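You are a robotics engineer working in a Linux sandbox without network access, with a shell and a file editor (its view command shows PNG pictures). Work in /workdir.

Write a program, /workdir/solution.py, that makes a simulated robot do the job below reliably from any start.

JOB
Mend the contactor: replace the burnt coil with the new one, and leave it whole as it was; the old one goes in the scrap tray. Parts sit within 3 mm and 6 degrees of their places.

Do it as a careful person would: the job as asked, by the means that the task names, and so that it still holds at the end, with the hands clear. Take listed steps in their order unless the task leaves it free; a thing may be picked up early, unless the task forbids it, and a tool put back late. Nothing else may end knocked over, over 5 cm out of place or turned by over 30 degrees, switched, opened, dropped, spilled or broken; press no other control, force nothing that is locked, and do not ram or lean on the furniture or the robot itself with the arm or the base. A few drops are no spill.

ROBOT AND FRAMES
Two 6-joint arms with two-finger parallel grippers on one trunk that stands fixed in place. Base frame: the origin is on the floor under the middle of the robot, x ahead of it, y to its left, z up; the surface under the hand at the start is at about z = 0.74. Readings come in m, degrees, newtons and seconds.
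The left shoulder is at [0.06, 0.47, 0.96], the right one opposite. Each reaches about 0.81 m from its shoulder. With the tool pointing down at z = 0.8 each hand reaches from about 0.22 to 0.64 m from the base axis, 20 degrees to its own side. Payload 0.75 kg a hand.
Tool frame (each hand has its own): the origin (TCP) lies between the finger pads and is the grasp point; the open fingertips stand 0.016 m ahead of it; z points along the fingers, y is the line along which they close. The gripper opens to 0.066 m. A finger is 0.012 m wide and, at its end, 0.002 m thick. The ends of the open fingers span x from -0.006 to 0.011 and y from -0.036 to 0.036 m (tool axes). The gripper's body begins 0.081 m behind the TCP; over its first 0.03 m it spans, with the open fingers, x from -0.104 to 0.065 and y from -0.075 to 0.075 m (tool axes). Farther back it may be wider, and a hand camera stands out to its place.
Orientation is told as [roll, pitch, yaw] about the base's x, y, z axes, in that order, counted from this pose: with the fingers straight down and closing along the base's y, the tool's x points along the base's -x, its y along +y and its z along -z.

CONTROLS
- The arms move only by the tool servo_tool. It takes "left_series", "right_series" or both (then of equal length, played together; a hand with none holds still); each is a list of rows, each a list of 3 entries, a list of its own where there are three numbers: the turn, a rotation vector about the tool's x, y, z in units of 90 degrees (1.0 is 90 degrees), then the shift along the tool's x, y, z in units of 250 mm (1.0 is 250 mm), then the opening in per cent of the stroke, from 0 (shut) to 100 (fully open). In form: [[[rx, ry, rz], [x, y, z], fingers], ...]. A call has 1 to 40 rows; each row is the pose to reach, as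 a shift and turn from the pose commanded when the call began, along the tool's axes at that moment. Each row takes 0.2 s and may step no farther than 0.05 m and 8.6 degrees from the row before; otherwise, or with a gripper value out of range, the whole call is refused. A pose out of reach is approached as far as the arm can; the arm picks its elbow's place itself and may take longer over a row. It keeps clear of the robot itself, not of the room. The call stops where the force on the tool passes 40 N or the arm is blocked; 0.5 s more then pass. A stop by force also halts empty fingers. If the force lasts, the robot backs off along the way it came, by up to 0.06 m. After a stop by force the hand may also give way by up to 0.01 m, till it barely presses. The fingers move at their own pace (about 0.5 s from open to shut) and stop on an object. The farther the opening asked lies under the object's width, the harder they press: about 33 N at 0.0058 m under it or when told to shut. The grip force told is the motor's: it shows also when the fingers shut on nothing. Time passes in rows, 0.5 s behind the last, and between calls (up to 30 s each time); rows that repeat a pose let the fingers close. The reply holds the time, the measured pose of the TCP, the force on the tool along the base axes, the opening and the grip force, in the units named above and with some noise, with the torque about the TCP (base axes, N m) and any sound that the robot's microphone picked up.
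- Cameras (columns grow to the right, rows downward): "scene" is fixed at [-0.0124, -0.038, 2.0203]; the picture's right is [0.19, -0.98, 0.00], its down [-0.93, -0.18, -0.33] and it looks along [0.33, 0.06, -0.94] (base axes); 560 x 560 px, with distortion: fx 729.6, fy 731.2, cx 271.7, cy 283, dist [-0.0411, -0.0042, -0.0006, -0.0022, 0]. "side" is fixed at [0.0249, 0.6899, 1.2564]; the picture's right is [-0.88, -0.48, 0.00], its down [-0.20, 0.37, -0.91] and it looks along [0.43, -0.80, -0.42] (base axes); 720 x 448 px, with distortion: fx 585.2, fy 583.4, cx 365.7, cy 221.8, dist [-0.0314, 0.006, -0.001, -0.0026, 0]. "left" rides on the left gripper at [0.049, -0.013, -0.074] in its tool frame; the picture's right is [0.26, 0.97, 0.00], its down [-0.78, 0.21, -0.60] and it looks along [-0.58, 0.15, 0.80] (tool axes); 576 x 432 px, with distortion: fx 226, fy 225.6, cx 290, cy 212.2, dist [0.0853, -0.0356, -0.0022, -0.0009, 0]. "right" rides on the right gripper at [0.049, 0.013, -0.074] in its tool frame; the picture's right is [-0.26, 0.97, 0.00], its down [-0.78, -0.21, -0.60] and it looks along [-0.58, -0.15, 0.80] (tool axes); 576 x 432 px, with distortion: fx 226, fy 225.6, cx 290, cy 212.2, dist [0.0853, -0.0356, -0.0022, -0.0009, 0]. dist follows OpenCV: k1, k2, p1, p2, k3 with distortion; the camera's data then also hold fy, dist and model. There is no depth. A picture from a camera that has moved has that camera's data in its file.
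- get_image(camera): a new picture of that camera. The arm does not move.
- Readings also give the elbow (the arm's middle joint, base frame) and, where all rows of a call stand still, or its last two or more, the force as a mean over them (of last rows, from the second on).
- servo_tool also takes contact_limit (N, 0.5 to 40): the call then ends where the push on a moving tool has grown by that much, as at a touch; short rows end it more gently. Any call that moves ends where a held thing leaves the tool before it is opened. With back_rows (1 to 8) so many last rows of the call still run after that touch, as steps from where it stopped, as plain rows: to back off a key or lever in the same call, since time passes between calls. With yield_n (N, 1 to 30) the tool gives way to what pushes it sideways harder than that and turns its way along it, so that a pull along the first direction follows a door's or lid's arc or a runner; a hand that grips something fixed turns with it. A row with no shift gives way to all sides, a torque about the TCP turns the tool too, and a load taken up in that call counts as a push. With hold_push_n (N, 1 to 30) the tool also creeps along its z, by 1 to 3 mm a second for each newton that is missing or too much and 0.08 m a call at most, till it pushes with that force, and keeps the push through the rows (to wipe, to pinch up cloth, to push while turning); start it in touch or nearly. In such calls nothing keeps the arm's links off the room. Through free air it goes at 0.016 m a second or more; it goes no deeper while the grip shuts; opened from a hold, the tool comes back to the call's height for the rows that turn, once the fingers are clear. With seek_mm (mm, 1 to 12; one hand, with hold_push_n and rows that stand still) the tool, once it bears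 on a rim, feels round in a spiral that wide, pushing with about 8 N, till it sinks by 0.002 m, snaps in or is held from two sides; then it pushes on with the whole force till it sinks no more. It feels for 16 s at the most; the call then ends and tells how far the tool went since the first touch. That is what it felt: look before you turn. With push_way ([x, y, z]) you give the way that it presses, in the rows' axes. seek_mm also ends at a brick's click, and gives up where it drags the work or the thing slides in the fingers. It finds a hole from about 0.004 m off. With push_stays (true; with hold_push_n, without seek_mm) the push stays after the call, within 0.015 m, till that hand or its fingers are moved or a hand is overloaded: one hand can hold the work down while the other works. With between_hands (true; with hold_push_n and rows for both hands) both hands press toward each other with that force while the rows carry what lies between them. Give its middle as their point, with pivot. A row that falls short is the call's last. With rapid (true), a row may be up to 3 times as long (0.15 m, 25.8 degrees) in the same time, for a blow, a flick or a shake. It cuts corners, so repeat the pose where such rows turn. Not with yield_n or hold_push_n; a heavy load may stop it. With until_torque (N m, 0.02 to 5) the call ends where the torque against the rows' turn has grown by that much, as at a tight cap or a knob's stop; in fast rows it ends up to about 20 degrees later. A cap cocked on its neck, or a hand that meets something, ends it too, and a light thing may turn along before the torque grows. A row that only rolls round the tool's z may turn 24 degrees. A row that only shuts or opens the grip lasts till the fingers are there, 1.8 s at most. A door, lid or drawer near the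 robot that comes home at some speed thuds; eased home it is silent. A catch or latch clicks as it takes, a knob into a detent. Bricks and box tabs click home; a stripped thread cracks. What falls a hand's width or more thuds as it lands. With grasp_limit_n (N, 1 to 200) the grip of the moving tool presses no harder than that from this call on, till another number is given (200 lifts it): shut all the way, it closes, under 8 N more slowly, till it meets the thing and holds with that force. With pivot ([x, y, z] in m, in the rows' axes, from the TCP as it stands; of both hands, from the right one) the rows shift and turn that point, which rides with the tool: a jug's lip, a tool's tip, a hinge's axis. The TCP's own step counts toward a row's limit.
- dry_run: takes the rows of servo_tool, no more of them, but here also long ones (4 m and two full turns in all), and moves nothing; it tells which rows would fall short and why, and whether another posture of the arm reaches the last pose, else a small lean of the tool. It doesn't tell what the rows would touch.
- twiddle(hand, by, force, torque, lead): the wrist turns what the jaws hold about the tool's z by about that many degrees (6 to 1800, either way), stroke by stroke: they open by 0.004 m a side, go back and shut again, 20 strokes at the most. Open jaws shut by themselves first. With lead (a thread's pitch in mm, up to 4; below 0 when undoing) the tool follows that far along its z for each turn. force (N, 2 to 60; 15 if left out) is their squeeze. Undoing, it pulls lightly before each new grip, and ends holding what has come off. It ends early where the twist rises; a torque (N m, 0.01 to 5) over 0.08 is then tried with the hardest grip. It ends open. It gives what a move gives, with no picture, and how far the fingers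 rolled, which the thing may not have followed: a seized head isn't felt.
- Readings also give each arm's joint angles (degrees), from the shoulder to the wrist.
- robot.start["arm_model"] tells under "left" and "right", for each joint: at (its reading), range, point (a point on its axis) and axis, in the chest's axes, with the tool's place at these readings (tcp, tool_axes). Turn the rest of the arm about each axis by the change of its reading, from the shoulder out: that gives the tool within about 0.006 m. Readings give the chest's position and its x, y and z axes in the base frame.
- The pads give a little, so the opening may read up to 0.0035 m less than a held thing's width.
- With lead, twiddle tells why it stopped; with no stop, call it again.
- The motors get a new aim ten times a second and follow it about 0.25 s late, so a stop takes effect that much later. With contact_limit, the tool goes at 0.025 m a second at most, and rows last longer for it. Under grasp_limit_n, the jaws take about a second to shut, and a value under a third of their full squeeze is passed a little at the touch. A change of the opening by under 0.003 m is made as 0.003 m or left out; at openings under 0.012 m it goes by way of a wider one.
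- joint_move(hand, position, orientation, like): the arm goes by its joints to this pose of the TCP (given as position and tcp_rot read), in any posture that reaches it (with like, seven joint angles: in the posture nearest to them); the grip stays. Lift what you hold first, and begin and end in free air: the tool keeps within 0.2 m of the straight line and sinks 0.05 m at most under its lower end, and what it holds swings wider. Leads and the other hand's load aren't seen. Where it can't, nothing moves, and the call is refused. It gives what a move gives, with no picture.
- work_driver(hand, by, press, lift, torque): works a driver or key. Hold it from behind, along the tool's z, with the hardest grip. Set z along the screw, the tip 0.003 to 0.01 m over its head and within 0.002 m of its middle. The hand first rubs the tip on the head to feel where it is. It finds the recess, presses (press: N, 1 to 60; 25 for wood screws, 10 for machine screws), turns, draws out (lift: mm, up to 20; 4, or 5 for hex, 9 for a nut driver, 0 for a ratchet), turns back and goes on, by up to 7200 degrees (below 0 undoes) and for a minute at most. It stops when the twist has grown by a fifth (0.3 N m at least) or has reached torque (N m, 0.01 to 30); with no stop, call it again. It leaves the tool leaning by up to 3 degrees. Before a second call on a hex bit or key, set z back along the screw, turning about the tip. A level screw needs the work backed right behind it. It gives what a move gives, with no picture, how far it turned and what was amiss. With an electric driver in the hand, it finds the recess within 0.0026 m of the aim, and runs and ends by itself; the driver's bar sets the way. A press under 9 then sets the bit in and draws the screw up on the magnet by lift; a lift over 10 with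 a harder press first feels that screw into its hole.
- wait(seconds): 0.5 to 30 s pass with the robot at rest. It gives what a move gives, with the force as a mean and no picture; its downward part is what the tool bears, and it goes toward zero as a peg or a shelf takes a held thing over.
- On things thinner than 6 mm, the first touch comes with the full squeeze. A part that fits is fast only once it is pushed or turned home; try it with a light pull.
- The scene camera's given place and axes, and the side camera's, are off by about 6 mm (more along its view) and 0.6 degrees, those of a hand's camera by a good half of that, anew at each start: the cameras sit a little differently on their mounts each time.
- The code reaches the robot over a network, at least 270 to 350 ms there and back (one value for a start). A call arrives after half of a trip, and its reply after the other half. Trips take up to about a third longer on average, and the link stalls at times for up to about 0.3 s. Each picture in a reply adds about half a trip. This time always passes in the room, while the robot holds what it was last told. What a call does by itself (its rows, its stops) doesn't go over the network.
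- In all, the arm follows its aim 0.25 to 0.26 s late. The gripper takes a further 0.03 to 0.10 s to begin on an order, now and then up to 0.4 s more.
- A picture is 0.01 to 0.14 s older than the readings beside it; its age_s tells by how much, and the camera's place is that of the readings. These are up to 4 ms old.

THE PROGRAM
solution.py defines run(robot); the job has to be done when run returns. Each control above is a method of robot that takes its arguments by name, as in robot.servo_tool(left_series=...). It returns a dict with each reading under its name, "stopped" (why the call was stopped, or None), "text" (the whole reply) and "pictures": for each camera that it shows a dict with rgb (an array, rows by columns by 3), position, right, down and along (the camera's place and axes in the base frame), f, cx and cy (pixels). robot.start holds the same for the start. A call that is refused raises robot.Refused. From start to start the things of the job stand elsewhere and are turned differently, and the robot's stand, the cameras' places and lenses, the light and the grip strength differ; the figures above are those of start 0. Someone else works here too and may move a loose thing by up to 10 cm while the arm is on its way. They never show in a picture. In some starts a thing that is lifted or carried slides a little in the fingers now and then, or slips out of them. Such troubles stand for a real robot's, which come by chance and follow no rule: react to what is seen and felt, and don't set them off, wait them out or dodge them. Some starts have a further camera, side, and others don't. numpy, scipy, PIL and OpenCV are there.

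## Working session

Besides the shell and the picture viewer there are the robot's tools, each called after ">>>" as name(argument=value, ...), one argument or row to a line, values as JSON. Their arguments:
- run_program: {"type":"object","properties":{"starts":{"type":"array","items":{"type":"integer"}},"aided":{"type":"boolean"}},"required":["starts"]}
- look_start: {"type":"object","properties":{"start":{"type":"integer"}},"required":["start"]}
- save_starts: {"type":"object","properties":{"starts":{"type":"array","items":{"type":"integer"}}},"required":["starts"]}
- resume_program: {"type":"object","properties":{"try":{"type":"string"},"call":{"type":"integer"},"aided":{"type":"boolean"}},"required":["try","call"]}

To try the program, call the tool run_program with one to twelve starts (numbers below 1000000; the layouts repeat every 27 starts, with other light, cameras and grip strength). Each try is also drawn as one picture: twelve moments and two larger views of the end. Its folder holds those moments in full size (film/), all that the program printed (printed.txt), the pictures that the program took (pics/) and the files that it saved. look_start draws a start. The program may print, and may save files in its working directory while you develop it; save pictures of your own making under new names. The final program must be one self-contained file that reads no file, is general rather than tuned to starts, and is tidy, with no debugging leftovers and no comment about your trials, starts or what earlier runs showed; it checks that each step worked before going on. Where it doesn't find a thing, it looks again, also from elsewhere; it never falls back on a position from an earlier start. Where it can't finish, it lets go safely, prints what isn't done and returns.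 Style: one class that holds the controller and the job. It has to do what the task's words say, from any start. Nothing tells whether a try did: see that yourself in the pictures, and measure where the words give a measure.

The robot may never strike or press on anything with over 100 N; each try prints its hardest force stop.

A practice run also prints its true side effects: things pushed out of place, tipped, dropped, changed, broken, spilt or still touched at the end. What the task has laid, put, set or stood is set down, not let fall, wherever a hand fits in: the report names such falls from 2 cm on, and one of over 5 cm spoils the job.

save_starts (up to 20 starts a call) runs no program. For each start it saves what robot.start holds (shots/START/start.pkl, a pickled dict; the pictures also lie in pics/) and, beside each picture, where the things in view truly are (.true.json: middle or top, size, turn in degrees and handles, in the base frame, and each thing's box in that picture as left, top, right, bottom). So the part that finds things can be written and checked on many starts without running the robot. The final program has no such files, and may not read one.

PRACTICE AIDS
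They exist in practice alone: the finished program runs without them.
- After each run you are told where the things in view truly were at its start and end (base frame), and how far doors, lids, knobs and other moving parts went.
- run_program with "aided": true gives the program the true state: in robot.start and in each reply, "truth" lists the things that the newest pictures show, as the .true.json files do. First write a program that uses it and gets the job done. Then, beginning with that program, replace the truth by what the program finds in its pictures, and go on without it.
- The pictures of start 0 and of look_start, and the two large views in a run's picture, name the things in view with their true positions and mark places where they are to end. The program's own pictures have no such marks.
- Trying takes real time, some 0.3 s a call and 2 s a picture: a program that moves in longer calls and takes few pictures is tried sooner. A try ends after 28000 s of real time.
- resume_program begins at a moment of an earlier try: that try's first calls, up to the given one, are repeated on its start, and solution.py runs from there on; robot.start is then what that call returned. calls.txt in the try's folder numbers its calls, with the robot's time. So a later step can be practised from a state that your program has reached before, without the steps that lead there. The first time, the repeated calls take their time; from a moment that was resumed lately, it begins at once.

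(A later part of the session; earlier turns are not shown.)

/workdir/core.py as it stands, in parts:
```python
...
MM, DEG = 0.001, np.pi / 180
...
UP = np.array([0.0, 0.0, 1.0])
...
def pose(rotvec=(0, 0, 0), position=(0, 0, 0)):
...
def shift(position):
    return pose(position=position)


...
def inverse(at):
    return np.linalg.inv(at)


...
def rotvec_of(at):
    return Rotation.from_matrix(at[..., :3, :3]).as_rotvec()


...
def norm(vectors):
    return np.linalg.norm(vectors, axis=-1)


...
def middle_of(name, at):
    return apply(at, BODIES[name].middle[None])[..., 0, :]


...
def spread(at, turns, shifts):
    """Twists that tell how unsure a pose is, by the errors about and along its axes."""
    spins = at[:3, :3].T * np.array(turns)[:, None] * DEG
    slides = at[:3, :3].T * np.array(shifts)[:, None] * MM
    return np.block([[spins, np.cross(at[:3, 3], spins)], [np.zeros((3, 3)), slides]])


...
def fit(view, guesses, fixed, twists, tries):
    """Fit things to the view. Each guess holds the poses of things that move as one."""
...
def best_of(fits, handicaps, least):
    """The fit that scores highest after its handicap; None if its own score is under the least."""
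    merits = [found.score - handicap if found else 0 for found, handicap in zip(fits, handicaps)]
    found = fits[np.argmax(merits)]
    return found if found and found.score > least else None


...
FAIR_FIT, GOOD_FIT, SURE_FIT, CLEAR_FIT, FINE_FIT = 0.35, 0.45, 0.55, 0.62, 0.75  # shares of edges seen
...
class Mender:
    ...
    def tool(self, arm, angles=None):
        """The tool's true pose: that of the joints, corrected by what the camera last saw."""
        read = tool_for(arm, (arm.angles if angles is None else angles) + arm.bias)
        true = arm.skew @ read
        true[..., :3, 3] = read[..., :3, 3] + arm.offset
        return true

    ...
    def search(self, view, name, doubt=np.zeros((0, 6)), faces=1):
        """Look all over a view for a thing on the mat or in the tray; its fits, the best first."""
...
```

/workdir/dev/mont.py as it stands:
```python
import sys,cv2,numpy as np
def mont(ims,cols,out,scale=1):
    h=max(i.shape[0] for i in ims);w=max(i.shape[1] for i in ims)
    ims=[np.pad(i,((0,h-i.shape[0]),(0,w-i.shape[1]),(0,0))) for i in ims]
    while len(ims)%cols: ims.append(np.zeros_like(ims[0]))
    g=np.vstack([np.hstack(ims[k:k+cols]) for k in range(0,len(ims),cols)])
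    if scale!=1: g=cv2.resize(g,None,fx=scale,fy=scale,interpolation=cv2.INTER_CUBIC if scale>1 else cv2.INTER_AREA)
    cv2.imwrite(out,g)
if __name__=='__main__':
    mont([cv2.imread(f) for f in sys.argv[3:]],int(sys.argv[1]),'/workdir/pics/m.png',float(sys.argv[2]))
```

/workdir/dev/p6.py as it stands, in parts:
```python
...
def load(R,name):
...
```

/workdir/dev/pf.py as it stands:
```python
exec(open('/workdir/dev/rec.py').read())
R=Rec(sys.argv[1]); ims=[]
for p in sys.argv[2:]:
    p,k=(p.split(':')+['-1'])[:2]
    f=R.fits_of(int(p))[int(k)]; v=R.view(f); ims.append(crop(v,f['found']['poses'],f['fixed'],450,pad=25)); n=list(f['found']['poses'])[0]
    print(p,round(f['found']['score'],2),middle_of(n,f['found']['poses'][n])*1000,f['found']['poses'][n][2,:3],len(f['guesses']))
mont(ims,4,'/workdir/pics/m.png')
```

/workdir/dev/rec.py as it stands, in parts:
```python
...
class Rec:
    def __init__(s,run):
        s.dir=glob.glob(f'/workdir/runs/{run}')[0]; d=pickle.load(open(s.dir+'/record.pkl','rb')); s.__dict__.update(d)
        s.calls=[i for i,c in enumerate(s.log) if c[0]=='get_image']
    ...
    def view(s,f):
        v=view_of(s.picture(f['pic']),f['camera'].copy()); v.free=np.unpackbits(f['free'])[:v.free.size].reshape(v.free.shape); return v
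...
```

```bash
cd /workdir; cat > /tmp/s1.py <<'EOF'
import glob,re,collections
st=collections.defaultdict(collections.Counter); sizes=[]
for f in sorted(glob.glob('runs/0[345][0-9]_*/log.txt')):
    name=None; rings=0; act=False
    for l in open(f):
        m=re.search(r'PLAN (.*?)->',l)
        if m: name=m.group(1)
        if ' entered ' in l: rings=0; act=True
        if act and re.search(r' sink n=12',l): rings+=1
        if act and ' sunk ' in l: st[name][rings,'True' in l]+=1; act=False
        if act and l.startswith('Trouble'): st[name][rings,l[9:25]]+=1; act=False
        m=re.search(r"fit p(\d+) \['base'(.*?)\] s=([\d.]+) n=(\d+)",l)
        if m and int(m.group(1))>0 and int(m.group(4))<150 and m.group(2) and float(m.group(3))>.6: sizes.append((f[5:17],m.group(1),m.group(3),m.group(4)))
for k,v in st.items(): print(k,sorted(v.items(),key=str))
print(sizes)
EOF
python3 /tmp/s1.py; python3 dev/pf.py 052_start202 32 33:1 34 35 37:3 39 41:3 43 44:2
```

```text
new coil [((0, True), 69), ((1, True), 53), ((2, True), 5), ((3, 'stopped in row 4'), 1), ((3, True), 5), ((4, False), 1)]
armature [((0, True), 95), ((1, True), 31), ((2, 'stopped in row 1'), 1), ((2, True), 4), ((3, False), 1), ((3, True), 3), ((4, False), 1)]
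carrier [((0, True), 74), ((1, True), 54), ((2, True), 2), ((3, True), 1), ((4, False), 1)]
cover [((0, True), 51), ((1, True), 61), ((2, True), 15), ((3, True), 3), ((4, False), 2), ((4, True), 2)]
[('047_start168', '30', '0.91', '77'), ('047_start168', '30', '0.98', '78'), ('047_start168', '61', '0.72', '110'), ('047_start168', '61', '0.81', '112'), ('047_start173', '35', '0.70', '99'), ('047_start173', '35', '0.80', '99'), ('051_start193', '32', '0.73', '79'), ('051_start193', '32', '0.88', '79'), ('051_start193', '32', '0.90', '78'), ('052_start202', '61', '1.00', '120'), ('052_start202', '61', '1.00', '114'), ('052_start202', '61', '1.00', '115'), ('052_start202', '68', '0.98', '142')]
32 0.75 [552.81 195.28 768.84] [0.   0.01 1.  ] 1
33 0.46 [550.14 195.37 797.71] [0.04 0.   1.  ] 1
34 0.53 [551.11 195.11 796.93] [0.04 0.   1.  ] 1
35 0.56 [551.81 199.22 797.4 ] [0.04 0.   1.  ] 1
37 0.83 [544.64 194.84 806.27] [ 0.05 -0.07  1.  ] 1
39 0.63 [549.01 198.68 805.94] [ 0.05 -0.06  1.  ] 1
41 0.8 [549.65 197.16 797.54] [-0.1  -0.02  1.  ] 1
43 0.64 [553.28 197.23 798.11] [-0.1   0.01  1.  ] 1
44 0.88 [551.06 192.37 805.5 ] [-0.14 -0.01  0.99] 1
```

View /workdir/pics/m.png

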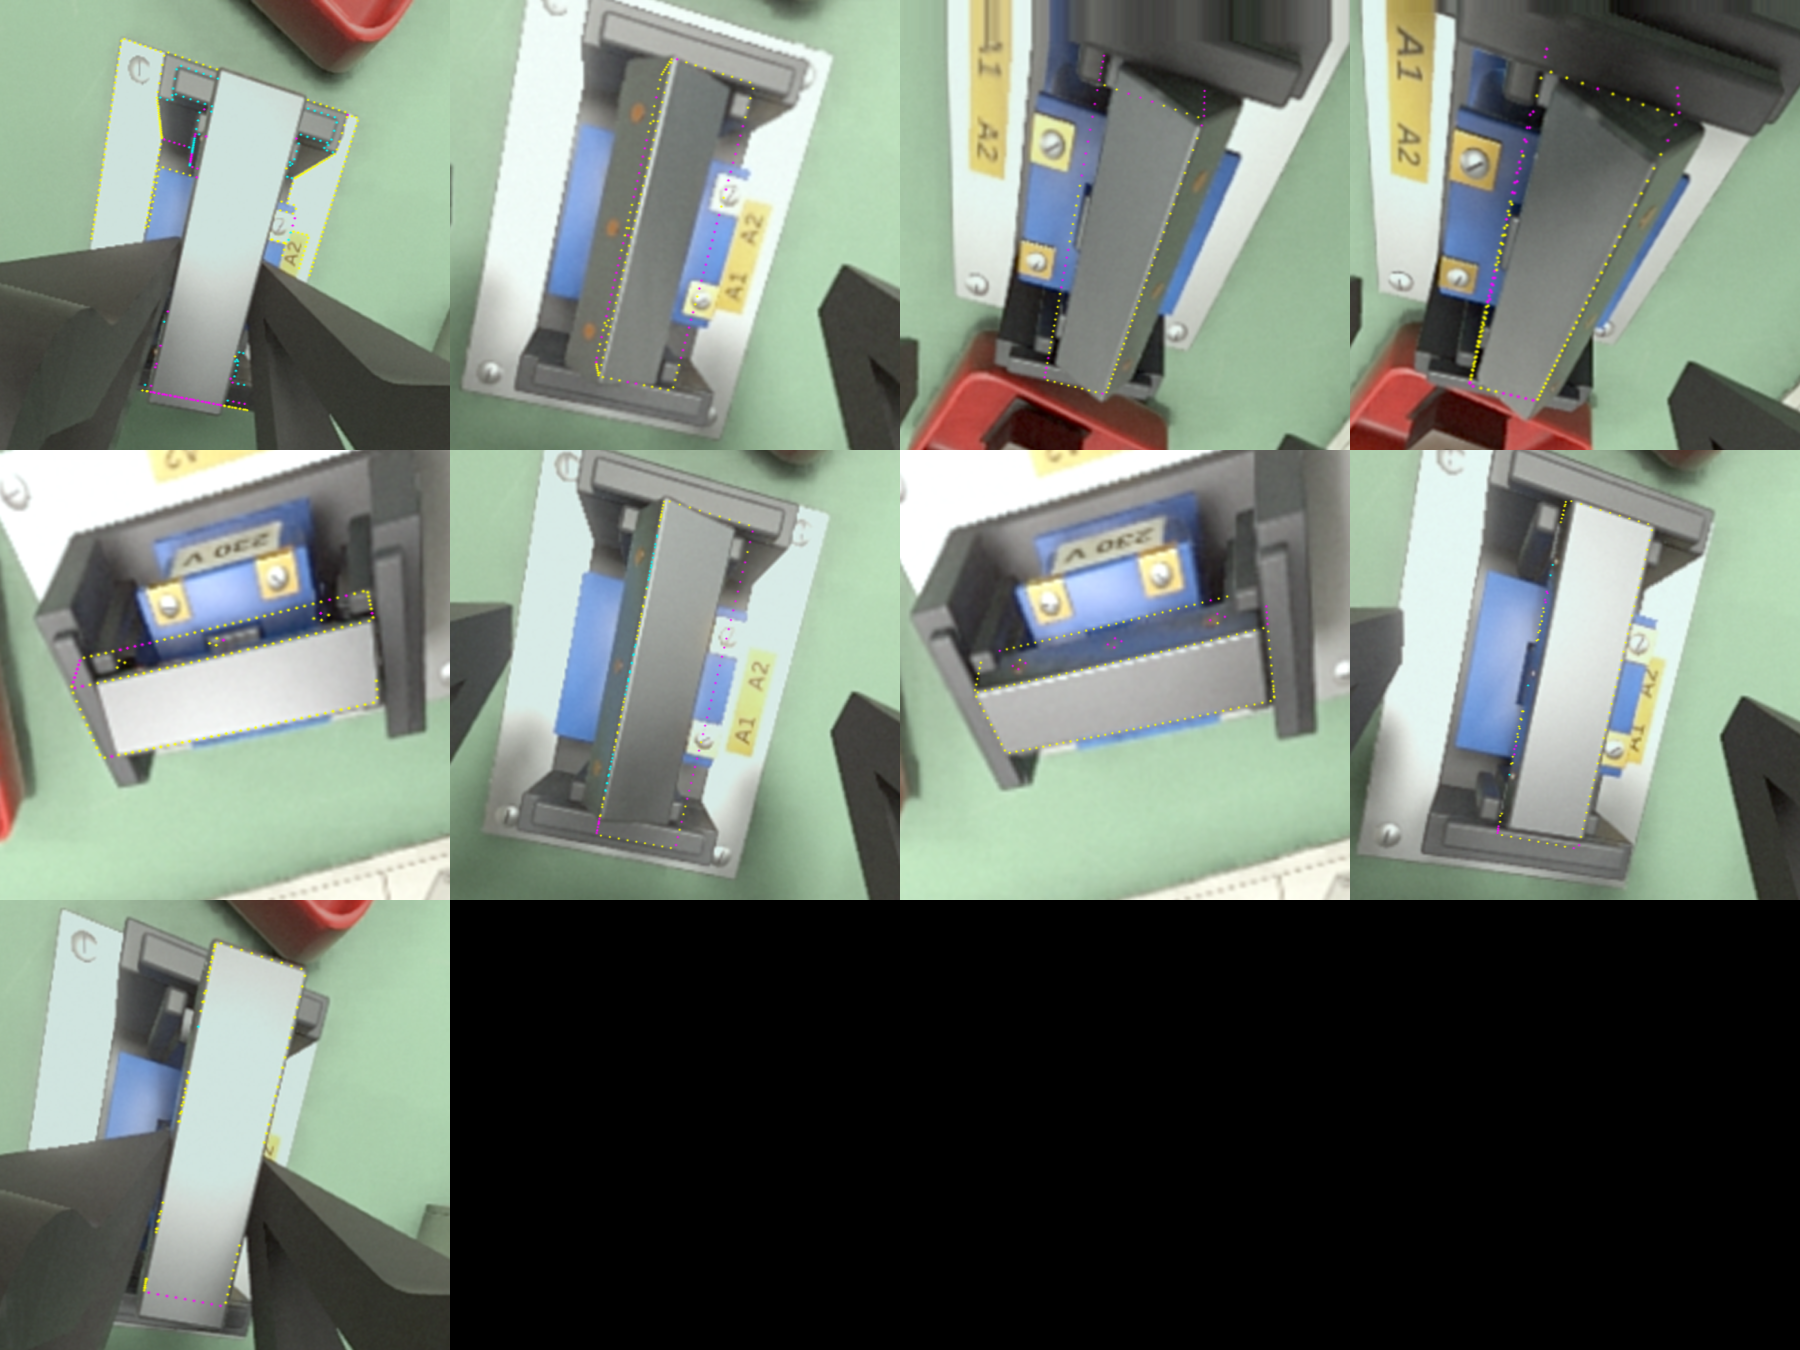

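```bash
cd /workdir; grep -v 'mount' runs/052_start202/log.txt | awk '/PLAN armature->seat/{c++} c==1' | cut -c1-230; cat > /tmp/s2.py <<'EOF'
import glob,re,numpy as np
np.set_printoptions(suppress=True,precision=2,linewidth=200)
out=[]
for f in sorted(glob.glob('runs/0[345][0-9]_*/log.txt')):
    name=None
    for l in open(f):
        m=re.search(r'PLAN (.*?)->',l)
        if m: name=m.group(1)
        if name=='armature' and ' sunk True' in l:
            v=[float(x) for x in re.findall(r'-?\d+\.\d*',l)]; out.append((f[5:17],v,None))
        if name=='armature' and 'SEATED?' in l:
            v=[float(x) for x in re.findall(r'-?\d+\.\d*',l)]; out[-1]=out[-1][:2]+(v,)
A=np.array([o[1] for o in out]); print(len(A),A.mean(0),A.std(0)); print(np.percentile(A,[0,2,10,50,90,98,100],axis=0))
for o in out:
    if o[2] is None or abs(o[1][0])>1.5 or o[1][2]>2.3 or o[2][2]>1: print(o)
EOF
python3 /tmp/s2.py
```

```text
t=279 call 163 p28 PLAN armature->seat left via=seat up=[-0. -0.  1.]>[0. 0. 1.] from [399.45 389.4  761.26] lean -25 span 0.339 roll -56 to [553.02 205.3  807.36] lean -25 span 0.526 roll -99
     mv t=292 travel n=27 z=80.3 e=[ 1.8  -1.18  1.88] want=[  24.69  -30.07   59.41  -14.89  -16.69 -138.7 ] miss=[-0.15 -0.16 -0.23 -0.13  0.06  0.2 ] F=[14.1, 0.2, -6.7]
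   fit p28 ['armature'] s=0.98 n=226 u=0.8 d=[ 0.62 -0.92 -0.85] r=[ 0.    0.01 -0.13]
     mv t=295 glide n=5 z=42.8 e=[0.9 0.1 1.8] want=[-2.14  6.45  0.48 -4.82 -6.03  4.16] miss=[ 0.12 -0.33  0.16 -0.48 -0.11  0.24] F=[1.1, 1.6, 6.6]
   fit p29 ['armature'] s=0.94 n=272 u=0.8 d=[0.61 1.04 1.13] r=[0.   0.02 0.17]
     mv t=297 nudge n=1 z=37.2 e=[-1.25 -1.08 -0.03] want=[ 0.    0.66  0.    0.   -0.56  0.34] miss=[-0.16 -0.01  0.04  0.12  0.19 -0.24] F=[-4.5, 1.3, 5.7]
     mv t=298 nudge n=1 z=32.2 e=[-0.61 -0.16 -0.21] want=[ 0.    0.75  0.   -0.57 -1.05  0.8 ] miss=[-0.01  0.06 -0.05  0.16  0.19 -0.5 ] F=[-5.0, 0.5, 6.2]
     mv t=300 nudge n=1 z=27.1 e=[-0.7  -0.17 -0.52] want=[ 0.    0.75  0.   -0.77 -0.77  1.27] miss=[-0.02  0.09  0.    0.06  0.1  -0.27] F=[-4.1, 1.4, 5.0]
     mv t=301 nudge n=1 z=23.7 e=[ 0.15 -0.19  0.79] want=[ 0.    0.7   0.   -0.77 -0.75  1.15] miss=[-0.   -0.13  0.02 -0.03  0.07 -0.25] F=[-4.2, 2.0, 6.7]
  t=301 descend touch=False e=[ 0.01 -0.31  0.97] F=[-4.2, 2.0, 6.7]
  t=302 grip 19.5 F=[-2.1, 1.2, 7.2] skew=[-0.71  0.33  0.22] off=[-3.52  4.09  2.6 ] bias=[-0.71 -0.03 -0.    0.57 -2.43  2.56]
     mv t=304 glide n=3 z=41.5 e=[ 1.67  0.13 -1.33] want=[ 0.   -3.41  0.09  2.78  2.5  -3.52] miss=[-0.    0.24 -0.03 -0.47 -0.55  0.62] F=[9.4, -0.8, -12.2]
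   fit p30 ['armature'] s=0.73 n=209 u=0.5 d=[ 0.04 -0.03  0.01] r=[-0.01  0.   -0.01]
   fit p30 ['armature'] s=0.79 n=221 u=1.4 d=[-0.83 -0.12  0.  ] r=[ 0.16  0.55 -0.2 ]
   fit p30 ['armature'] s=0.90 n=200 u=1.2 d=[0.32 0.11 1.26] r=[-3.08  0.27 -0.7 ]
  t=304 p30 grip moved [ 0.83 -0.29 -1.02] [-0.58  3.09  0.44]
     mv t=309 travel n=14 z=90.7 e=[ 0.03 -0.66 -2.79] want=[-21.25  21.7  -56.47  18.23  22.96 -44.52] miss=[-0.17  0.38 -0.24  0.37 -0.07 -0.58] F=[-6.7, 3.4, 2.4]
   fit p31 ['armature'] s=0.69 n=168 u=0.5 d=[-0.02  0.04 -0.01] r=[0.01 0.   0.01]
   fit p31 ['armature'] s=0.78 n=177 u=2.1 d=[-1.22  0.11 -1.68] r=[0.11 0.38 0.36]
   fit p31 ['armature'] s=0.90 n=184 u=2.4 d=[-1.33 -2.14 -6.87] r=[2.72 0.73 0.26]
  t=309 p31 grip moved [-0.84  1.49  7.01] [-0.55 -2.73 -0.48]
   fit p31 ['base', 'new coil'] s=0.84 n=545 u=0.7 d=[-0.08  0.32 -1.26] r=[-0.16  0.2   0.09]
     mv t=311 nudge n=1 z=89.0 e=[ 0.2   0.28 -1.99] want=[ 1.3   0.47  0.   -3.25  0.    3.57] miss=[-0.03  0.1   0.18  0.14 -0.4   0.03] F=[4.7, -1.8, 4.0]
     mv t=312 nudge n=1 z=86.4 e=[-1.1   0.34 -2.56] want=[ 0.    0.    0.    0.    0.   -0.25] miss=[ 0.07  0.17  0.23 -0.28 -0.07 -0.35] F=[-18.0, 5.6, 1.2]
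     mv t=313 nudge n=1 z=90.6 e=[ 0.32  0.37 -0.22] want=[ 0.   -0.45  0.    0.    0.    0.69] miss=[ 0.03 -0.04  0.12  0.01 -0.19  0.21] F=[25.0, -9.6, -6.9]
     mv t=314 nudge n=1 z=91.9 e=[-0.2 -0.1  1.3] want=[ 0.    0.    0.    0.    0.   -0.25] miss=[-0.01 -0.15  0.02 -0.01  0.11 -0.05] F=[0.4, -0.9, -9.6]
   fit p32 ['armature'] s=0.92 n=221 u=0.5 d=[-0.01 -0.03  0.01] r=[-0.01  0.01  0.04]
   fit p32 ['armature'] s=0.92 n=221 u=0.5 d=[-0.05 -0.2  -0.2 ] r=[0.06 0.21 0.13]
   fit p32 ['armature'] s=0.92 n=213 u=0.4 d=[-0.03 -0.22 -0.07] r=[0.56 0.3  0.09]
   fit p32 ['base', 'new coil'] s=0.75 n=459 u=0.6 d=[-0.24 -0.15 -0.16] r=[ 0.34 -0.16 -0.09]
     mv t=316 line_up n=1 z=83.2 e=[0.4  0.2  0.95] want=[-0.    0.99  0.    0.   -0.    0.  ] miss=[ 0.05 -0.04 -0.1  -0.02  0.12 -0.2 ] F=[-13.4, 4.2, 1.6]
  t=316 p32 entered [-0.09  0.6   8.68] [0.43 1.73 0.2 ]
     mv t=318 nudge n=1 z=80.9 e=[1.4  0.3  1.99] want=[ 0.    0.5   0.   -0.39 -0.48  0.92] miss=[ 0.01 -0.23  0.02  0.19 -0.24  0.18] F=[1.3, -0.3, 2.6]
     mv t=319 nudge n=1 z=78.3 e=[ 1.5  -0.8   2.76] want=[ 0.    0.58  0.   -0.28  0.    0.  ] miss=[-0.01 -0.28  0.04 -0.12 -0.33  0.1 ] F=[0.8, -1.0, 2.9]
     mv t=320 nudge n=1 z=77.4 e=[ 1.91 -0.67  5.63] want=[0.   0.67 0.   0.   0.   0.  ] miss=[ 0.11 -0.55  0.05 -0.41 -0.15  0.3 ] F=[-10.3, 3.2, 5.6]
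  t=320 descend touch=True e=[ 2.71 -1.31 10.85] F=[-10.3, 3.2, 5.6]
  t=320 sunk True [ 2.11 -1.48  2.94] [-0.34  1.12 -0.21]
     mv t=324 glide n=4 z=117.9 e=[0.2  0.55 2.1 ] want=[ 0.   -3.2  -1.66  1.11  4.39 -2.36] miss=[ 0.   -0.51  0.54  0.09 -0.5   0.06] F=[-2.3, 0.4, -8.2]
   fit p33 ['base', 'new coil'] s=0.91 n=806 u=0.6 d=[-0.   -0.63 -0.5 ] r=[-0.38 -0.09  0.04]
   fit p33 ['armature'] s=0.46 n=160 u=3.5 d=[-5.26  1.05  0.49] r=[ 0.33 -3.57  0.27]
   fit p33 ['armature'] s=0.06 n=156 u=1.7 d=[-1.11  0.49  0.02] r=[-0.   -0.01 -0.09]
  t=325 SEATED? armature [-2.56 -0.05  3.62] [ 0.07 -2.45 -0.02]
133 [ 0.51 -0.45  0.27  0.13  0.18 -0.05] [0.43 0.57 1.11 0.43 0.46 0.19]
[[-1.3  -3.08 -5.72 -1.69 -2.34 -0.56]
 [-0.41 -1.7  -1.69 -0.85 -0.64 -0.44]
 [ 0.03 -1.03 -0.79 -0.36 -0.28 -0.27]
 [ 0.52 -0.48  0.28  0.16  0.22 -0.05]
 [ 0.99  0.26  1.47  0.58  0.64  0.18]
 [ 1.21  0.76  2.54  0.9   1.06  0.31]
 [ 2.11  0.91  2.94  1.34  1.44  0.37]]
('033_start116', [0.92, -1.0, 2.55, 0.49, -0.02, 0.04], [0.65, -0.32, -0.02, -0.0, -0.0, -0.0])
('035_start106', [0.84, -0.3, 2.53, 0.36, 0.21, -0.52], [0.72, 0.24, -0.0, -0.0, 0.0, -0.25])
('040_start133', [0.62, -0.07, 2.53, -0.24, 0.62, 0.34], [0.33, 0.42, -0.09, -0.0, -0.01, -0.12])
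('041_start145', [0.94, -0.68, 2.74, 0.2, 0.11, -0.06], [0.69, -0.43, 0.0, -0.0, 0.0, -0.01])
('052_start202', [2.11, -1.48, 2.94, -0.34, 1.12, -0.21], [-2.56, -0.05, 3.62, 0.07, -2.45, -0.02])
```

```bash
cd /workdir; python3 dev/pf.py 052_start202 30:0 30:1 30:2 31:0 31:1 31:2 44:0 44:2; cat dev/pf.py
```

```text
30 0.73 [403.51 379.77 766.68] [0.02 0.   1.  ] 1
30 0.79 [402.64 379.68 766.67] [0.01 0.   1.  ] 1
30 0.9 [403.79 379.9  767.93] [ 0.01 -0.05  1.  ] 1
31 0.69 [553.06 194.9  816.55] [-0.    0.01  1.  ] 1
31 0.78 [551.87 194.96 814.88] [-0.01  0.01  1.  ] 1
31 0.9 [551.76 192.71 809.69] [-0.01  0.05  1.  ] 1
44 0.44 [553.43 197.14 814.05] [-0.12  0.01  0.99] 1
44 0.88 [551.06 192.37 805.5 ] [-0.14 -0.01  0.99] 1
exec(open('/workdir/dev/rec.py').read())
R=Rec(sys.argv[1]); ims=[]
for p in sys.argv[2:]:
    p,k=(p.split(':')+['-1'])[:2]
    f=R.fits_of(int(p))[int(k)]; v=R.view(f); ims.append(crop(v,f['found']['poses'],f['fixed'],450,pad=25)); n=list(f['found']['poses'])[0]
    print(p,round(f['found']['score'],2),middle_of(n,f['found']['poses'][n])*1000,f['found']['poses'][n][2,:3],len(f['guesses']))
mont(ims,4,'/workdir/pics/m.png')
```

View /workdir/pics/m.png

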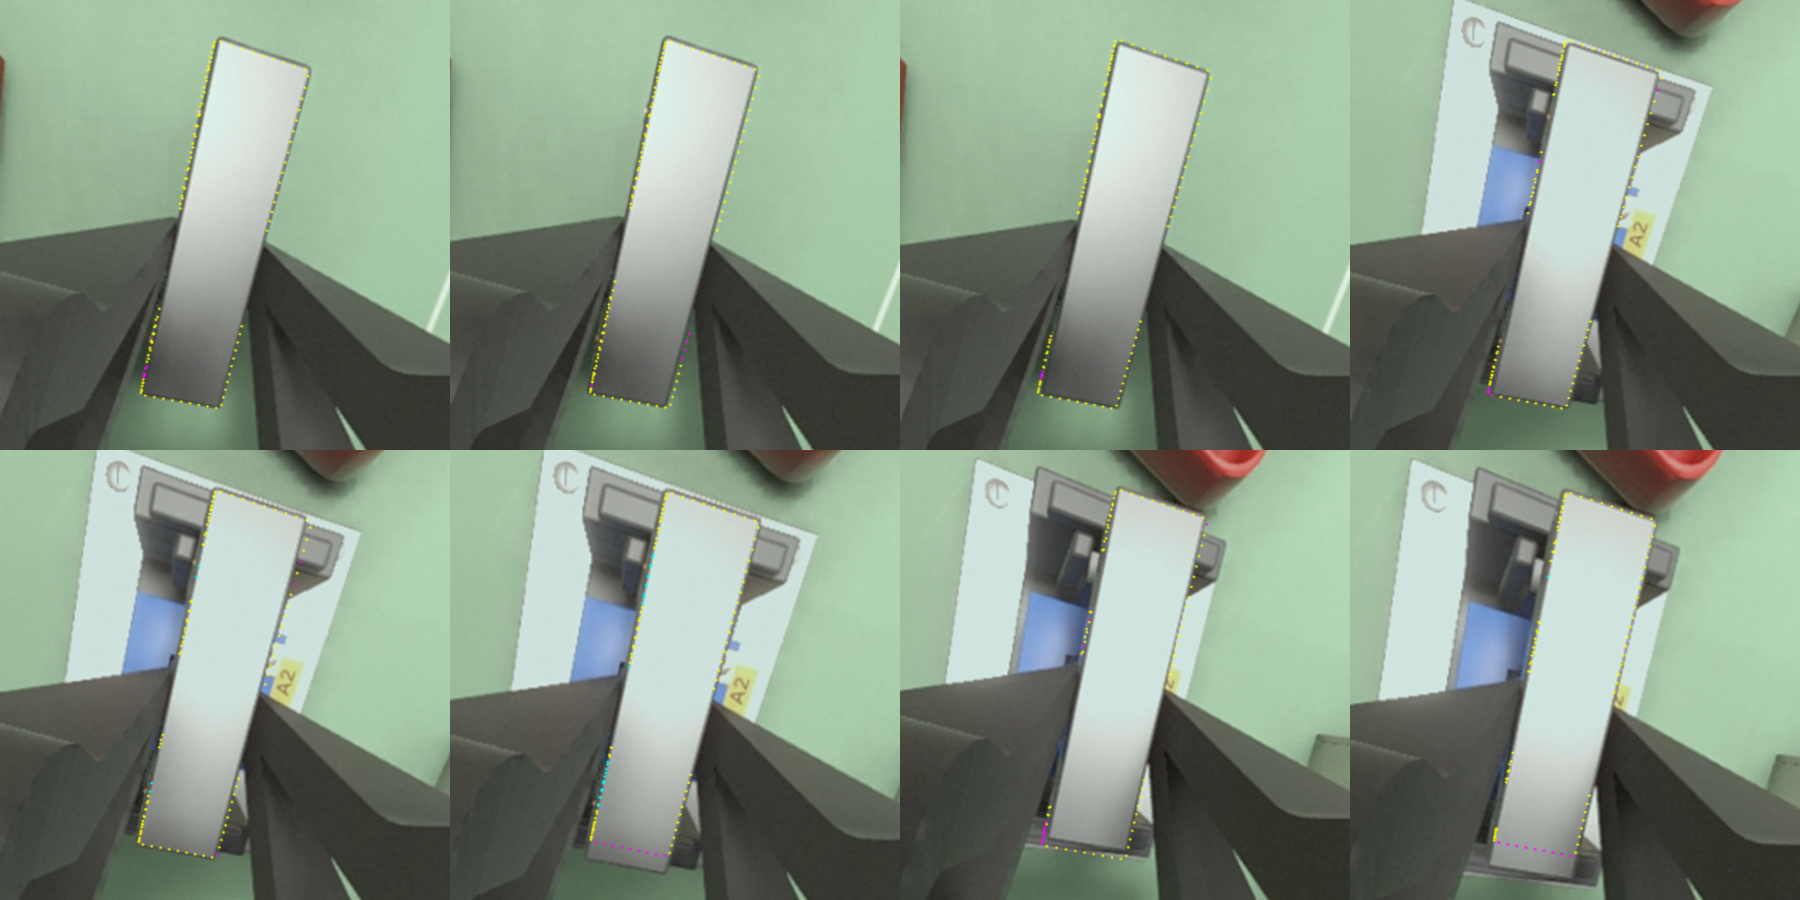

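```bash
cd /workdir; cat > dev/g1.py <<'EOF'
exec(open('/workdir/dev/rec.py').read())
import os
k=int(sys.argv[1])
for d in sorted(glob.glob('runs/04[0-9]_*')+glob.glob('runs/05[0-9]_*'))[k::2]:
    if not os.path.exists(d+'/record.pkl') or d[5:8] in ('043','044','045','046','048','050'): continue
    R=Rec(d.split('/')[1]); F=R.fits; last=None
    for i in range(len(F)-2):
        if [f['tries'] for f in F[i:i+3]]!=[1,12,40] or len(F[i]['guesses'])>1: continue
        s=[f['found']['score'] if f['found'] else 0 for f in F[i:i+3]]; name=list(F[i]['guesses'][0])[0]
        if s[2]-0.08<max(s[:2]): continue
        f=F[i+2]; v=R.view(f); tw=f['twists']*np.array([.125,1,.125,1,.06,1])[:,None]
        g=fit(v,f['guesses'],f['fixed'],tw,40); ax=f['twists'][3:,3:]; ax=ax/norm(ax)[:,None]; at=f['guesses'][0][name]
        def dd(p): return str((ax@(middle_of(name,p)-middle_of(name,at))*1000).round(1))+str((ax@rotvec_of(p@inverse(at))/DEG).round(1))
        print(d[5:].replace('_start','/'),f['pic'],name[:5],np.array(s),dd(f['found']['poses'][name]),'->',round(g.score,2),dd(g.poses[name]),flush=True)
EOF
(python3 dev/g1.py 0 > /tmp/o1.txt 2>&1 & python3 dev/g1.py 1 > /tmp/o2.txt 2>&1; wait); cat /tmp/o1.txt /tmp/o2.txt | sed 's/  */ /g' | sort -k3,3 -s | cut -c1-150
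```

```text
040/132 11 armat [0.55 0.76 0.9 ] [-0.6 -0.3 1.7][-0.4 -4.3 -0.3] -> 0.7 [-2.9 -0. 3.4][ 0. -3.6 -0. ]
040/132 29 armat [0.68 0.67 0.89] [ 0.5 -0.2 -0.1][-0.6 -1.6 -0.2] -> 0.75 [ 0.7 -0. -0. ][-0. -2.8 -0. ]
040/132 30 armat [0.69 0.73 0.87] [0.1 1.3 1.2][-0.6 -4.3 -0.2] -> 0.75 [-0.5 -0. 0.9][-0. 1. 0.]
040/132 32 armat [0.68 0.68 0.84] [1. 1.3 0.6][-0.6 -5.9 -0.2] -> 0.77 [ 0.1 -0. 0.2][-0. 1.4 0. ]
040/136 35 armat [0.33 0.47 0.74] [ 5.6 0.4 -4. ][ 0. -3.1 -0.5] -> 0.58 [ 5.8 0. -3.8][ 0. -1.2 0. ]
041/141 30 armat [0.39 0.68 0.78] [ 1.3 -1. -1.2][-0.3 0.2 -0. ] -> 0.53 [ 1.2 -0. -0.3][-0. -1.1 0. ]
041/146 11 armat [0.68 0.76 0.86] [ 0.3 0.1 -0.8][-0.6 1.2 -0.1] -> 0.74 [ 0.6 -0. 0.1][-0. -2.3 0. ]
041/146 40 armat [0.46 0.6 0.69] [-2.5 0.5 2.9][-0.6 -0.2 -0.5] -> 0.63 [ 2.9 0. -0.7][ 0. -4.9 -0. ]
041/146 41 armat [0.65 0.8 0.89] [4.3 0.2 3.3][-0.9 0.7 -0.4] -> 0.69 [-0.6 0. 0.4][-0. 0.5 -0. ]
041/148 31 armat [0.54 0.64 0.77] [-0.5 0.9 6.1][-0.4 -1.8 -0.4] -> 0.66 [ 0.1 -0. 0.7][ 0. -3.3 0. ]
041/150 11 armat [0.49 0.62 0.7 ] [-0.6 0.6 2.4][-0.3 -1.4 -0.1] -> 0.6 [-0.5 0. 1.5][-0. -0.9 -0. ]
042/152 11 armat [0.45 0.62 0.72] [-1. 0.6 1.8][ 0. -2. 0.6] -> 0.51 [ 0.1 0. -0.8][-0. 1.3 0. ]
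042/152 25 armat [0.16 0.51 0.66] [ 0. 0.5 -1.9][ 0. -2.3 0.6] -> 0.5 [ 0.1 0. -2.2][ 0. -2.2 0. ]
042/152 27 armat [0.65 0.67 0.78] [ 0. -0.1 -0.4][-0.2 0.5 -0.4] -> 0.64 [ 0.3 -0. 0.4][ 0. -1.7 0. ]
042/154 29 armat [0.48 0.79 0.87] [ 0.4 0.3 -1.1][-0.3 -2.4 0.8] -> 0.75 [ 0. -0. -2.4][ 0. 0.8 -0. ]
047/168 11 armat [0.53 0.73 0.82] [0.7 0.9 1.1][-0.7 -2.3 0.1] -> 0.62 [ 0.6 -0. -0.6][0. 0.8 0. ]
047/168 28 armat [0.43 0.67 0.79] [ 0.9 1. -0.8][-0.7 -2.3 0.3] -> 0.63 [ 0.4 -0. -2.7][-0. 2.5 0. ]
047/168 33 armat [0.32 0.84 0.94] [-0.3 -0.1 -2. ][-0.2 0.8 0. ] -> 0.91 [-1.7 -0. 0.7][-0. 0.4 -0. ]
049/176 11 armat [0.42 0.67 0.76] [-1.1 1. 2.5][-0.5 -1.1 -0. ] -> 0.5 [ 1.9 0. -1. ][-0. -0.5 -0. ]
049/178 30 armat [0.13 0.59 0.75] [ 4.1 0.2 -4.9][ 0.2 -1. 0.4] -> 0.69 [ 4.1 0. -3.9][-0. -2.6 -0. ]
049/178 33 armat [0.63 0.59 0.76] [-0. -0. -1.6][0.1 2.6 0.1] -> 0.75 [-0. 0. -1.6][0. 2.6 0. ]
049/186 11 armat [0.73 0.76 0.88] [ 0.3 -0.2 0.7][-0.6 -2.8 -0.1] -> 0.8 [ 0.3 -0. 0.9][-0. -3.1 -0. ]
049/186 29 armat [0.69 0.77 0.9 ] [-0.6 0.3 -0. ][ 0.4 -0.1 0.1] -> 0.88 [-0.8 0. -0.4][-0. 2.2 0. ]
051/180 30 armat [0.1 0.53 0.65] [ 2.8 0.4 -5.2][0. 0.2 0.6] -> 0.52 [ 3.4 -0. -6.8][-0. 1.8 0. ]
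051/190 34 armat [0.67 0.76 0.87] [ 1.8 -0.5 -2.7][-0.5 2. -0.2] -> 0.75 [ 2.3 0. -0.3][ 0. -3.3 0. ]
051/192 26 armat [0.6 0.68 0.77] [ 1.1 0.1 -1.7][0.2 1.2 0.6] -> 0.61 [-0.1 -0. 0.2][-0. -0. -0.]
051/194 11 armat [0.58 0.65 0.77] [-1.2 1. 2.6][-0.3 -0.9 -0. ] -> 0.61 [ 0.1 -0. -0. ][-0. 0.6 -0. ]
052/198 11 armat [0.35 0.6 0.76] [0.1 0.5 3.7][-0.3 -1. 0.8] -> 0.64 [0.9 0. 1.4][0. 0.9 0. ]
052/200 11 armat [0.61 0.73 0.86] [-0.6 -0.1 -0.1][-0.7 -2.1 0.1] -> 0.69 [ 0.2 -0. -0.7][-0. -2.6 -0. ]
052/200 33 armat [0.73 0.77 0.91] [-0.6 -0.4 0.4][-0.7 -0.7 -0.2] -> 0.75 [-0.1 0. -0.5][-0. 1.4 0. ]
052/202 30 armat [0.73 0.79 0.9 ] [ 0.4 -0.3 -1.2][-0.6 3.1 0.4] -> 0.77 [ 0.3 -0. 0.1][-0. -1.4 0. ]
052/202 31 armat [0.69 0.78 0.9 ] [-0.5 1.4 7.2][-0.5 -2.7 -0.5] -> 0.87 [0.2 0. 1.6][-0. -3.7 -0. ]
052/202 44 armat [0.44 0.7 0.88] [-0. 1.2 10. ][-0.5 0.9 -0.5] -> 0.55 [ 0.7 -0. 2.4][ 0. -2.4 -0. ]
052/204 37 armat [0.56 0.62 0.71] [-0.1 0.6 0.3][-0.2 -0.9 0.2] -> 0.66 [ 0.2 0. -0.9][-0. -0.2 0. ]
052/208 26 armat [0.38 0.48 0.72] [ 4.2 -1.1 -5.4][-0.1 0.8 -0.3] -> 0.56 [ 4.2 -0. -5. ][-0. 0.6 -0. ]
052/208 27 armat [0.61 0.63 0.77] [-0.2 -0.1 -1.5][-0.3 2.6 -0.1] -> 0.71 [-0.1 -0. -1.4][-0. 2.5 -0. ]
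040/127 32 armat [0.32 0.53 0.62] [ 2.5 -0.5 -4.2][ 0.1 2.5 -0.2] -> 0.55 [ 2.4 -0. -3. ][-0. 0.2 -0. ]
040/127 33 armat [0.52 0.6 0.69] [-0.2 0.2 1.9][ 0.2 -3.4 0. ] -> 0.63 [ 0.3 0. -1. ][0. 1.3 0. ]
040/127 35 armat [0.62 0.66 0.77] [-0. 0.5 1.5][ 0. -2.7 0.2] -> 0.67 [0.3 0. 0.6][-0. -2. 0.]
040/129 35 armat [0.57 0.62 0.71] [ 0.7 -0.1 -2.4][ 0.3 1.3 -0.1] -> 0.69 [ 0.5 -0. -2. ][ 0. 1.1 -0. ]
040/131 30 armat [0.57 0.78 0.9 ] [1. 0.1 1.4][-0.1 -4.5 0.1] -> 0.89 [1.1 0. 1.2][-0. -4.1 0. ]
040/133 35 armat [0.63 0.7 0.85] [ 0.4 -0.2 -2.3][-0.1 3. -0.2] -> 0.73 [ 0.4 -0. -2. ][-0. 2.8 -0. ]
040/135 31 armat [0.64 0.66 0.76] [ 0.1 -0.1 -1.6][ 0.2 2. -0.1] -> 0.75 [ 0.1 -0. -1.4][ 0. 1.8 -0. ]
041/151 26 armat [0.38 0.53 0.64] [0.5 0.4 0. ][ 0.2 -1.8 1. ] -> 0.57 [ 0.7 -0. -1.6][0. 0.7 0. ]
042/155 11 armat [0.43 0.53 0.61] [-0.6 0.6 2. ][-0.1 -1.8 0.2] -> 0.54 [-0.3 0. 0.9][-0. -0.8 -0. ]
042/157 78 armat [0.69 0.73 0.82] [-0. -0.5 0.1][ 0.1 -0.1 -0.7] -> 0.72 [-0.2 -0. 0.5][-0. -0.5 -0. ]
042/163 35 armat [0.54 0.54 0.63] [ 0.1 -0. -3.4][-0.2 5.8 -0.4] -> 0.56 [ 0.1 0. -3.1][0. 5.2 0. ]
047/173 11 armat [0.66 0.77 0.9 ] [-0. 0. 1.][-0.6 -1.7 -0.4] -> 0.88 [ 0.1 -0. 1. ][-0. -2.4 -0. ]
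049/179 11 armat [0.68 0.72 0.81] [ 0.2 -0.2 -1.1][-0.2 2.3 -0.1] -> 0.73 [-0.1 -0. -0.3][-0. 1.9 -0. ]
049/179 25 armat [0.75 0.77 0.9 ] [ 0.6 0.5 -0.3][-0.6 -3.6 1.1] -> 0.86 [-0.1 -0. -0.1][-0. -2.2 0. ]
049/179 26 armat [0.72 0.78 0.89] [-0.9 0. 2.1][-0.2 -3.1 0.1] -> 0.82 [-0. 0. 1.5][-0. -3.4 0. ]
049/181 26 armat [0.37 0.54 0.69] [ 4.6 -0.9 -4.7][-0.2 -0.2 0. ] -> 0.51 [ 3.8 -0. -2.6][ 0. -2.5 0. ]
049/181 28 armat [0.67 0.67 0.76] [-0. -0.2 -0.9][-0.4 1.5 -0.4] -> 0.71 [ 0. -0. -2.2][-0. 3.7 0. ]
049/185 32 armat [0.66 0.71 0.85] [ 1.8 -0.6 -1.7][-0.4 -0. -0.5] -> 0.73 [ 1.3 0. -0.6][ 0. -1.1 0. ]
051/193 38 armat [0.69 0.71 0.85] [ 0.2 -0.3 -2.1][-0.4 2.6 -0.4] -> 0.75 [-0.1 -0. -1.4][ 0. 2.3 -0. ]
051/197 30 armat [0.42 0.67 0.76] [ 0.3 -0.6 -3. ][-0.2 1.9 -0.3] -> 0.59 [ 0.2 -0. -1.8][-0. 0.1 0. ]
052/199 27 armat [0.62 0.6 0.72] [ 0.6 -0.6 -2.5][ 0.1 2.4 -0.6] -> 0.68 [ 0.4 0. -1. ][-0. 0.5 0. ]
052/199 31 armat [0.56 0.58 0.67] [ 0.1 -0.2 -1.2][-0.1 1.9 0.1] -> 0.64 [ 0.1 -0. -1. ][ 0. 1.8 -0. ]
052/201 25 armat [0.54 0.68 0.91] [ 1.3 -0.2 -4. ][-0.4 3.2 -0.7] -> 0.67 [ 0.9 0. -2.7][ 0. 1.7 -0. ]
052/203 11 armat [0.54 0.74 0.84] [-0.3 0.6 1.1][-0.6 -2.4 0.4] -> 0.63 [-0.8 0. -0.2][ 0. 0.9 -0. ]
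052/205 35 armat [0.66 0.69 0.8 ] [-0. -0.1 -1.1][-0.2 2.4 -0.1] -> 0.75 [-0.2 -0. -0.6][-0. 2. -0.]
052/209 11 armat [0.51 0.57 0.7 ] [-1.1 0.3 1.7][-0.2 -1.3 0.2] -> 0.64 [-0.8 0. 1. ][-0. -1. -0.]
042/159 24 burnt [0.31 0.4 0.66] [0.7 0.2 2.5][ 0.2 4.3 -0.1] -> 0.64 [0.7 0. 2.5][-0. 4.2 0. ]
042/159 28 burnt [0.13 0.64 0.72] [ 0.9 -0.2 6. ][-0. 1.4 0. ] -> 0.7 [ 0.9 -0. 6. ][ 0. 1.6 -0. ]
047/170 7 carri [0.36 0.69 0.8 ] [-0.2 0.2 1.8][-0.2 -3.7 0.3] -> 0.76 [-0. 0. 1.5][-0. -3.4 0. ]
047/171 7 carri [0.26 0.72 0.81] [-0.2 0.2 3.4][-0.2 -3.6 0.2] -> 0.79 [-0. 0. 3.1][-0. -3.3 0. ]
040/130 25 new c [0.24 0.54 0.78] [1.3 0. 2.5][-0.2 3.6 -0.2] -> 0.78 [1.3 0. 2.5][-0. 3.6 -0. ]
049/165 36 new c [0.21 0.42 0.71] [ 2.6 0.6 -7.1][0.1 0.2 0.1] -> 0.4 [ 2.2 0. -5.7][ 0. -0.6 0. ]
```

```bash
cd /workdir; cat > dev/g2.py <<'EOF'
exec(open('/workdir/dev/rec.py').read())
import os,zlib,re
k=int(sys.argv[1]); out=[]
def variant(kind,view,tool,grip,others,margin,name='armature'):
    at,pads=tool@grip,tool@shift(10*MM*UP); G=[{name:at}]
    same=spread(pads,[.1]*3,[.1]*3); near=spread(pads,(.6,.8,.6),(1.5,.8,1.5)); slid=spread(pads,(.8,6,.8),(5,.8,5)); pin=spread(pads,(.1,6,.1),(5,.05,5))
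    F=lambda tw,n,g=G: fit(view,g,others,tw,n)
    if kind=='A': fits=[F(same,1),F(near,12),F(slid,40)]; h=(0,margin,margin+.08)
    if kind=='B':
        p=F(pin,40); fits=[F(same,1),F(near,12),p and F(near,6,[p.poses])]; h=(0,margin,margin+.08)
    if kind=='C':
        fits=[F(same,1),F(near,12),F(pin,40)]; h=(0,margin,margin+.03)
    if kind=='D':
        n2=spread(pads,(.15,.8,.3),(1.5,.12,1.5)); fits=[F(same,1),F(n2,12),F(spread(pads,(.15,6,.3),(5,.12,5)),40)]; h=(0,margin,margin+.06)
    f=best_of(fits,h,FAIR_FIT)
    return inverse(tool)@f.poses[name] if f else grip
for d in sorted(glob.glob('runs/04[0-9]_*')+glob.glob('runs/05[0-9]_*'))[k::2]:
    if not os.path.exists(d+'/record.pkl') or d[5:8] in ('043','044','045','046','048','050'): continue
    R=Rec(d.split('/')[1]); F=R.fits; L=open(d+'/log.txt').read()
    ins=[c for c,v in R.states.items() if v[:2]==('insert','armature')]
    if not ins: continue
    c=ins[0]; S=pickle.loads(zlib.decompress(R.states[c][2])); arm=SimpleNamespace(**[a for a in S['arms'] if a['holds']][0]); end=min([x for x in R.states if x>c]+[1e9])
    T=[i for i in range(len(F)-2) if [f['tries'] for f in F[i:i+3]]==[1,12,40] and c<R.calls[F[i]['pic']]<end and 'armature' in F[i]['guesses'][0]]
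    if len(T)<2: continue
    seg=L[L.index(f"fit p{F[T[-1]]['pic']} ['armature']"):]; m=re.search(r'sunk (\w+) (.*)|Trouble',seg)
    if m.group(1)!='True': continue
    v=np.array([float(x) for x in re.findall(r'-?\d+\.\d*',m.group(2))]); mrec=pose(v[3:]*DEG,v[:3]*MM)
    res={}; grips={kd:arm.grip for kd in 'ABCD'}; rec=None
    for j,i in enumerate(T):
        view=R.view(F[i]); tool=view.camera@inverse(arm.mount); mg=0.1*(j>0)
        fr=best_of([f['found'] and SimpleNamespace(**f['found']) for f in F[i:i+3]],(0,mg,mg+.08),FAIR_FIT)
        if fr: rec=inverse(tool)@fr.poses['armature']
        for kd in 'BCD': grips[kd]=variant(kd,view,tool,grips[kd],F[i]['fixed'],mg)
    grips['A']=rec; grips['0']=arm.grip
    for kd,g in grips.items():
        M=mrec@inverse(rec)@g; res[kd]=np.r_[M[:3,3]*1000,rotvec_of(M)/DEG]
    out.append((d,res)); pickle.dump(out,open(f'/tmp/g2_{k}.pkl','wb'))
EOF
(timeout 570 python3 dev/g2.py 0 > /tmp/o1.txt 2>&1 & timeout 570 python3 dev/g2.py 1 > /tmp/o2.txt 2>&1; wait); tail -3 /tmp/o1.txt /tmp/o2.txt; cat > /tmp/g3.py <<'EOF'
import pickle,numpy as np
np.set_printoptions(suppress=True,precision=2,linewidth=200)
o=pickle.load(open('/tmp/g2_0.pkl','rb'))+pickle.load(open('/tmp/g2_1.pkl','rb')); print(len(o))
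for k in o[0][1]:
    A=np.array([r[k] for d,r in o if '202' not in d]); print(k,'mean',A.mean(0),'std',A.std(0),'max',np.abs(A).max(0),[r[k][:3] for d,r in o if '202' in d])
EOF
python3 /tmp/g3.py
```

```text
74
A mean [ 0.48 -0.48  0.22  0.15  0.16 -0.02] std [0.37 0.47 1.   0.44 0.5  0.18] max [1.29 2.09 4.16 1.69 2.34 0.5 ] [array([ 2.11, -1.48,  2.94])]
B mean [ 0.54 -0.45  0.33  0.16  0.18 -0.05] std [0.48 0.46 1.19 1.07 0.59 0.22] max [2.44 1.3  7.32 5.32 2.31 0.67] [array([3.59, 0.98, 8.67])]
C mean [ 0.58 -0.62  0.21  0.07  0.15 -0.03] std [0.45 0.91 1.26 1.11 0.58 0.24] max [2.43 4.71 7.53 3.59 2.22 0.67] [array([2.25, 0.69, 7.69])]
D mean [ 0.55 -0.29  0.51  0.31  0.16 -0.02] std [0.39 0.76 1.11 1.45 0.58 0.29] max [2.37 3.49 6.62 6.83 1.93 0.89] [array([3.51, 0.61, 7.54])]
0 mean [ 0.52 -1.29 -1.11  0.21  0.16  0.  ] std [0.38 1.36 1.68 1.2  0.58 0.35] max [2.36 6.13 6.32 3.37 1.93 0.93] [array([3.32, 1.03, 8.39])]tail: option used in invalid context -- 3
```

```bash
cd /workdir; cat >> /tmp/g3.py <<'EOF'
for d,r in o:
    if any(abs(v[2])>2.8 or abs(v[3])>2.8 or abs(v[1])>2 for k,v in r.items() if k!='0'): print(d[5:],*[k+str(r[k][:4].round(1)) for k in '0ABCD'])
for k in 'ABCD0':
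    A=np.array([r[k] for d,r in o]); print(k,np.median(np.abs(A-np.median(A,0)),0)*1.48)
EOF
python3 /tmp/g3.py | tail -n +7
```

```text
040_start132 0[ 0.1 -0.4  1.7 -2. ] A[ 0.3 -0.7  2.  -0.4] B[-1.1 -1.   1.9  5.3] C[ 0.2 -0.8  0.9 -1.1] D[ 0.2 -0.8  0.9 -1.9]
041_start146 0[2.4 2.3 4.9 0.9] A[ 0.5 -2.1  0.9  0.2] B[2.4 0.8 7.3 0.7] C[2.4 0.8 7.5 1.2] D[2.4 1.3 6.6 0.6]
041_start148 0[ 0.7  0.9  1.2 -1.4] A[-0.5 -1.  -4.2  0.5] B[ 0.6  0.6  1.7 -1.3] C[ 0.6  0.6  1.7 -1.3] D[ 0.7  0.5  1.8 -1.3]
042_start154 0[ 0.5  0.  -0.9  3.4] A[ 0.9 -0.   0.2  0.9] B[0.8 0.7 1.9 3.3] C[0.8 0.7 1.9 3.3] D[0.5 0.8 2.4 4. ]
049_start178 0[ 0.6 -4.9 -4.   1.1] A[ 0.8 -0.2  0.1  0.1] B[ 0.7 -0.4 -0.8 -1.4] C[ 0.7 -0.4 -0.6 -1.2] D[ 0.8  2.2 -0.9 -6.8]
051_start180 0[ 0.4 -5.2 -5.2 -0.4] A[ 0.4 -0.1  0.7  0.3] B[ 0.4 -0.1  0.8  0.5] C[ 1.1 -4.7 -1.4  2.3] D[ 0.5 -0.4 -0.  -0.7]
051_start192 0[0.6 0.1 0.4 0.8] A[0.5 0.8 0.9 0.3] B[0.5 0.8 0.9 0.3] C[0.5 0.8 0.9 0.3] D[ 0.7  3.5 -1.9  2.9]
052_start202 0[3.3 1.  8.4 0. ] A[ 2.1 -1.5  2.9 -0.3] B[3.6 1.  8.7 1.7] C[2.3 0.7 7.7 0.3] D[ 3.5  0.6  7.5 -0. ]
040_start131 0[ 0.9 -0.8 -1.2  3.3] A[ 1.3  0.  -1.9 -1.7] B[ 1.3  0.1 -1.8 -1.5] C[ 1.2  0.1 -1.7 -1.4] D[1.  0.5 0.3 3. ]
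040_start133 0[ 0.7 -2.1  0.7 -3. ] A[ 0.6 -0.1  2.5 -0.2] B[ 0.6 -0.1  2.5 -0.3] C[ 0.7 -1.3  0.4 -3.2] D[ 0.6 -0.2  2.3 -0.5]
049_start181 0[ 0.6 -3.5 -2.6  0.8] A[ 0.6 -0.   1.3  0.6] B[ 1.  -0.4 -0.2 -1.6] C[ 1.4 -4.2 -2.1  0.9] D[ 0.6 -0.   0.8  1.1]
052_start201 0[ 0.9 -3.  -2.5 -3.1] A[ 1.  -0.8  1.5  0.2] B[ 1.1 -1.   0.9 -0.8] C[ 1.1 -4.1 -2.5 -3.6] D[ 0.9 -0.9  1.2 -0.5]
A [0.33 0.38 0.76 0.33 0.42 0.16]
B [0.42 0.34 0.73 0.5  0.56 0.16]
C [0.46 0.35 0.81 0.61 0.54 0.16]
D [0.36 0.49 0.71 0.86 0.5  0.26]
0 [0.32 0.73 1.05 0.62 0.49 0.3 ]
```

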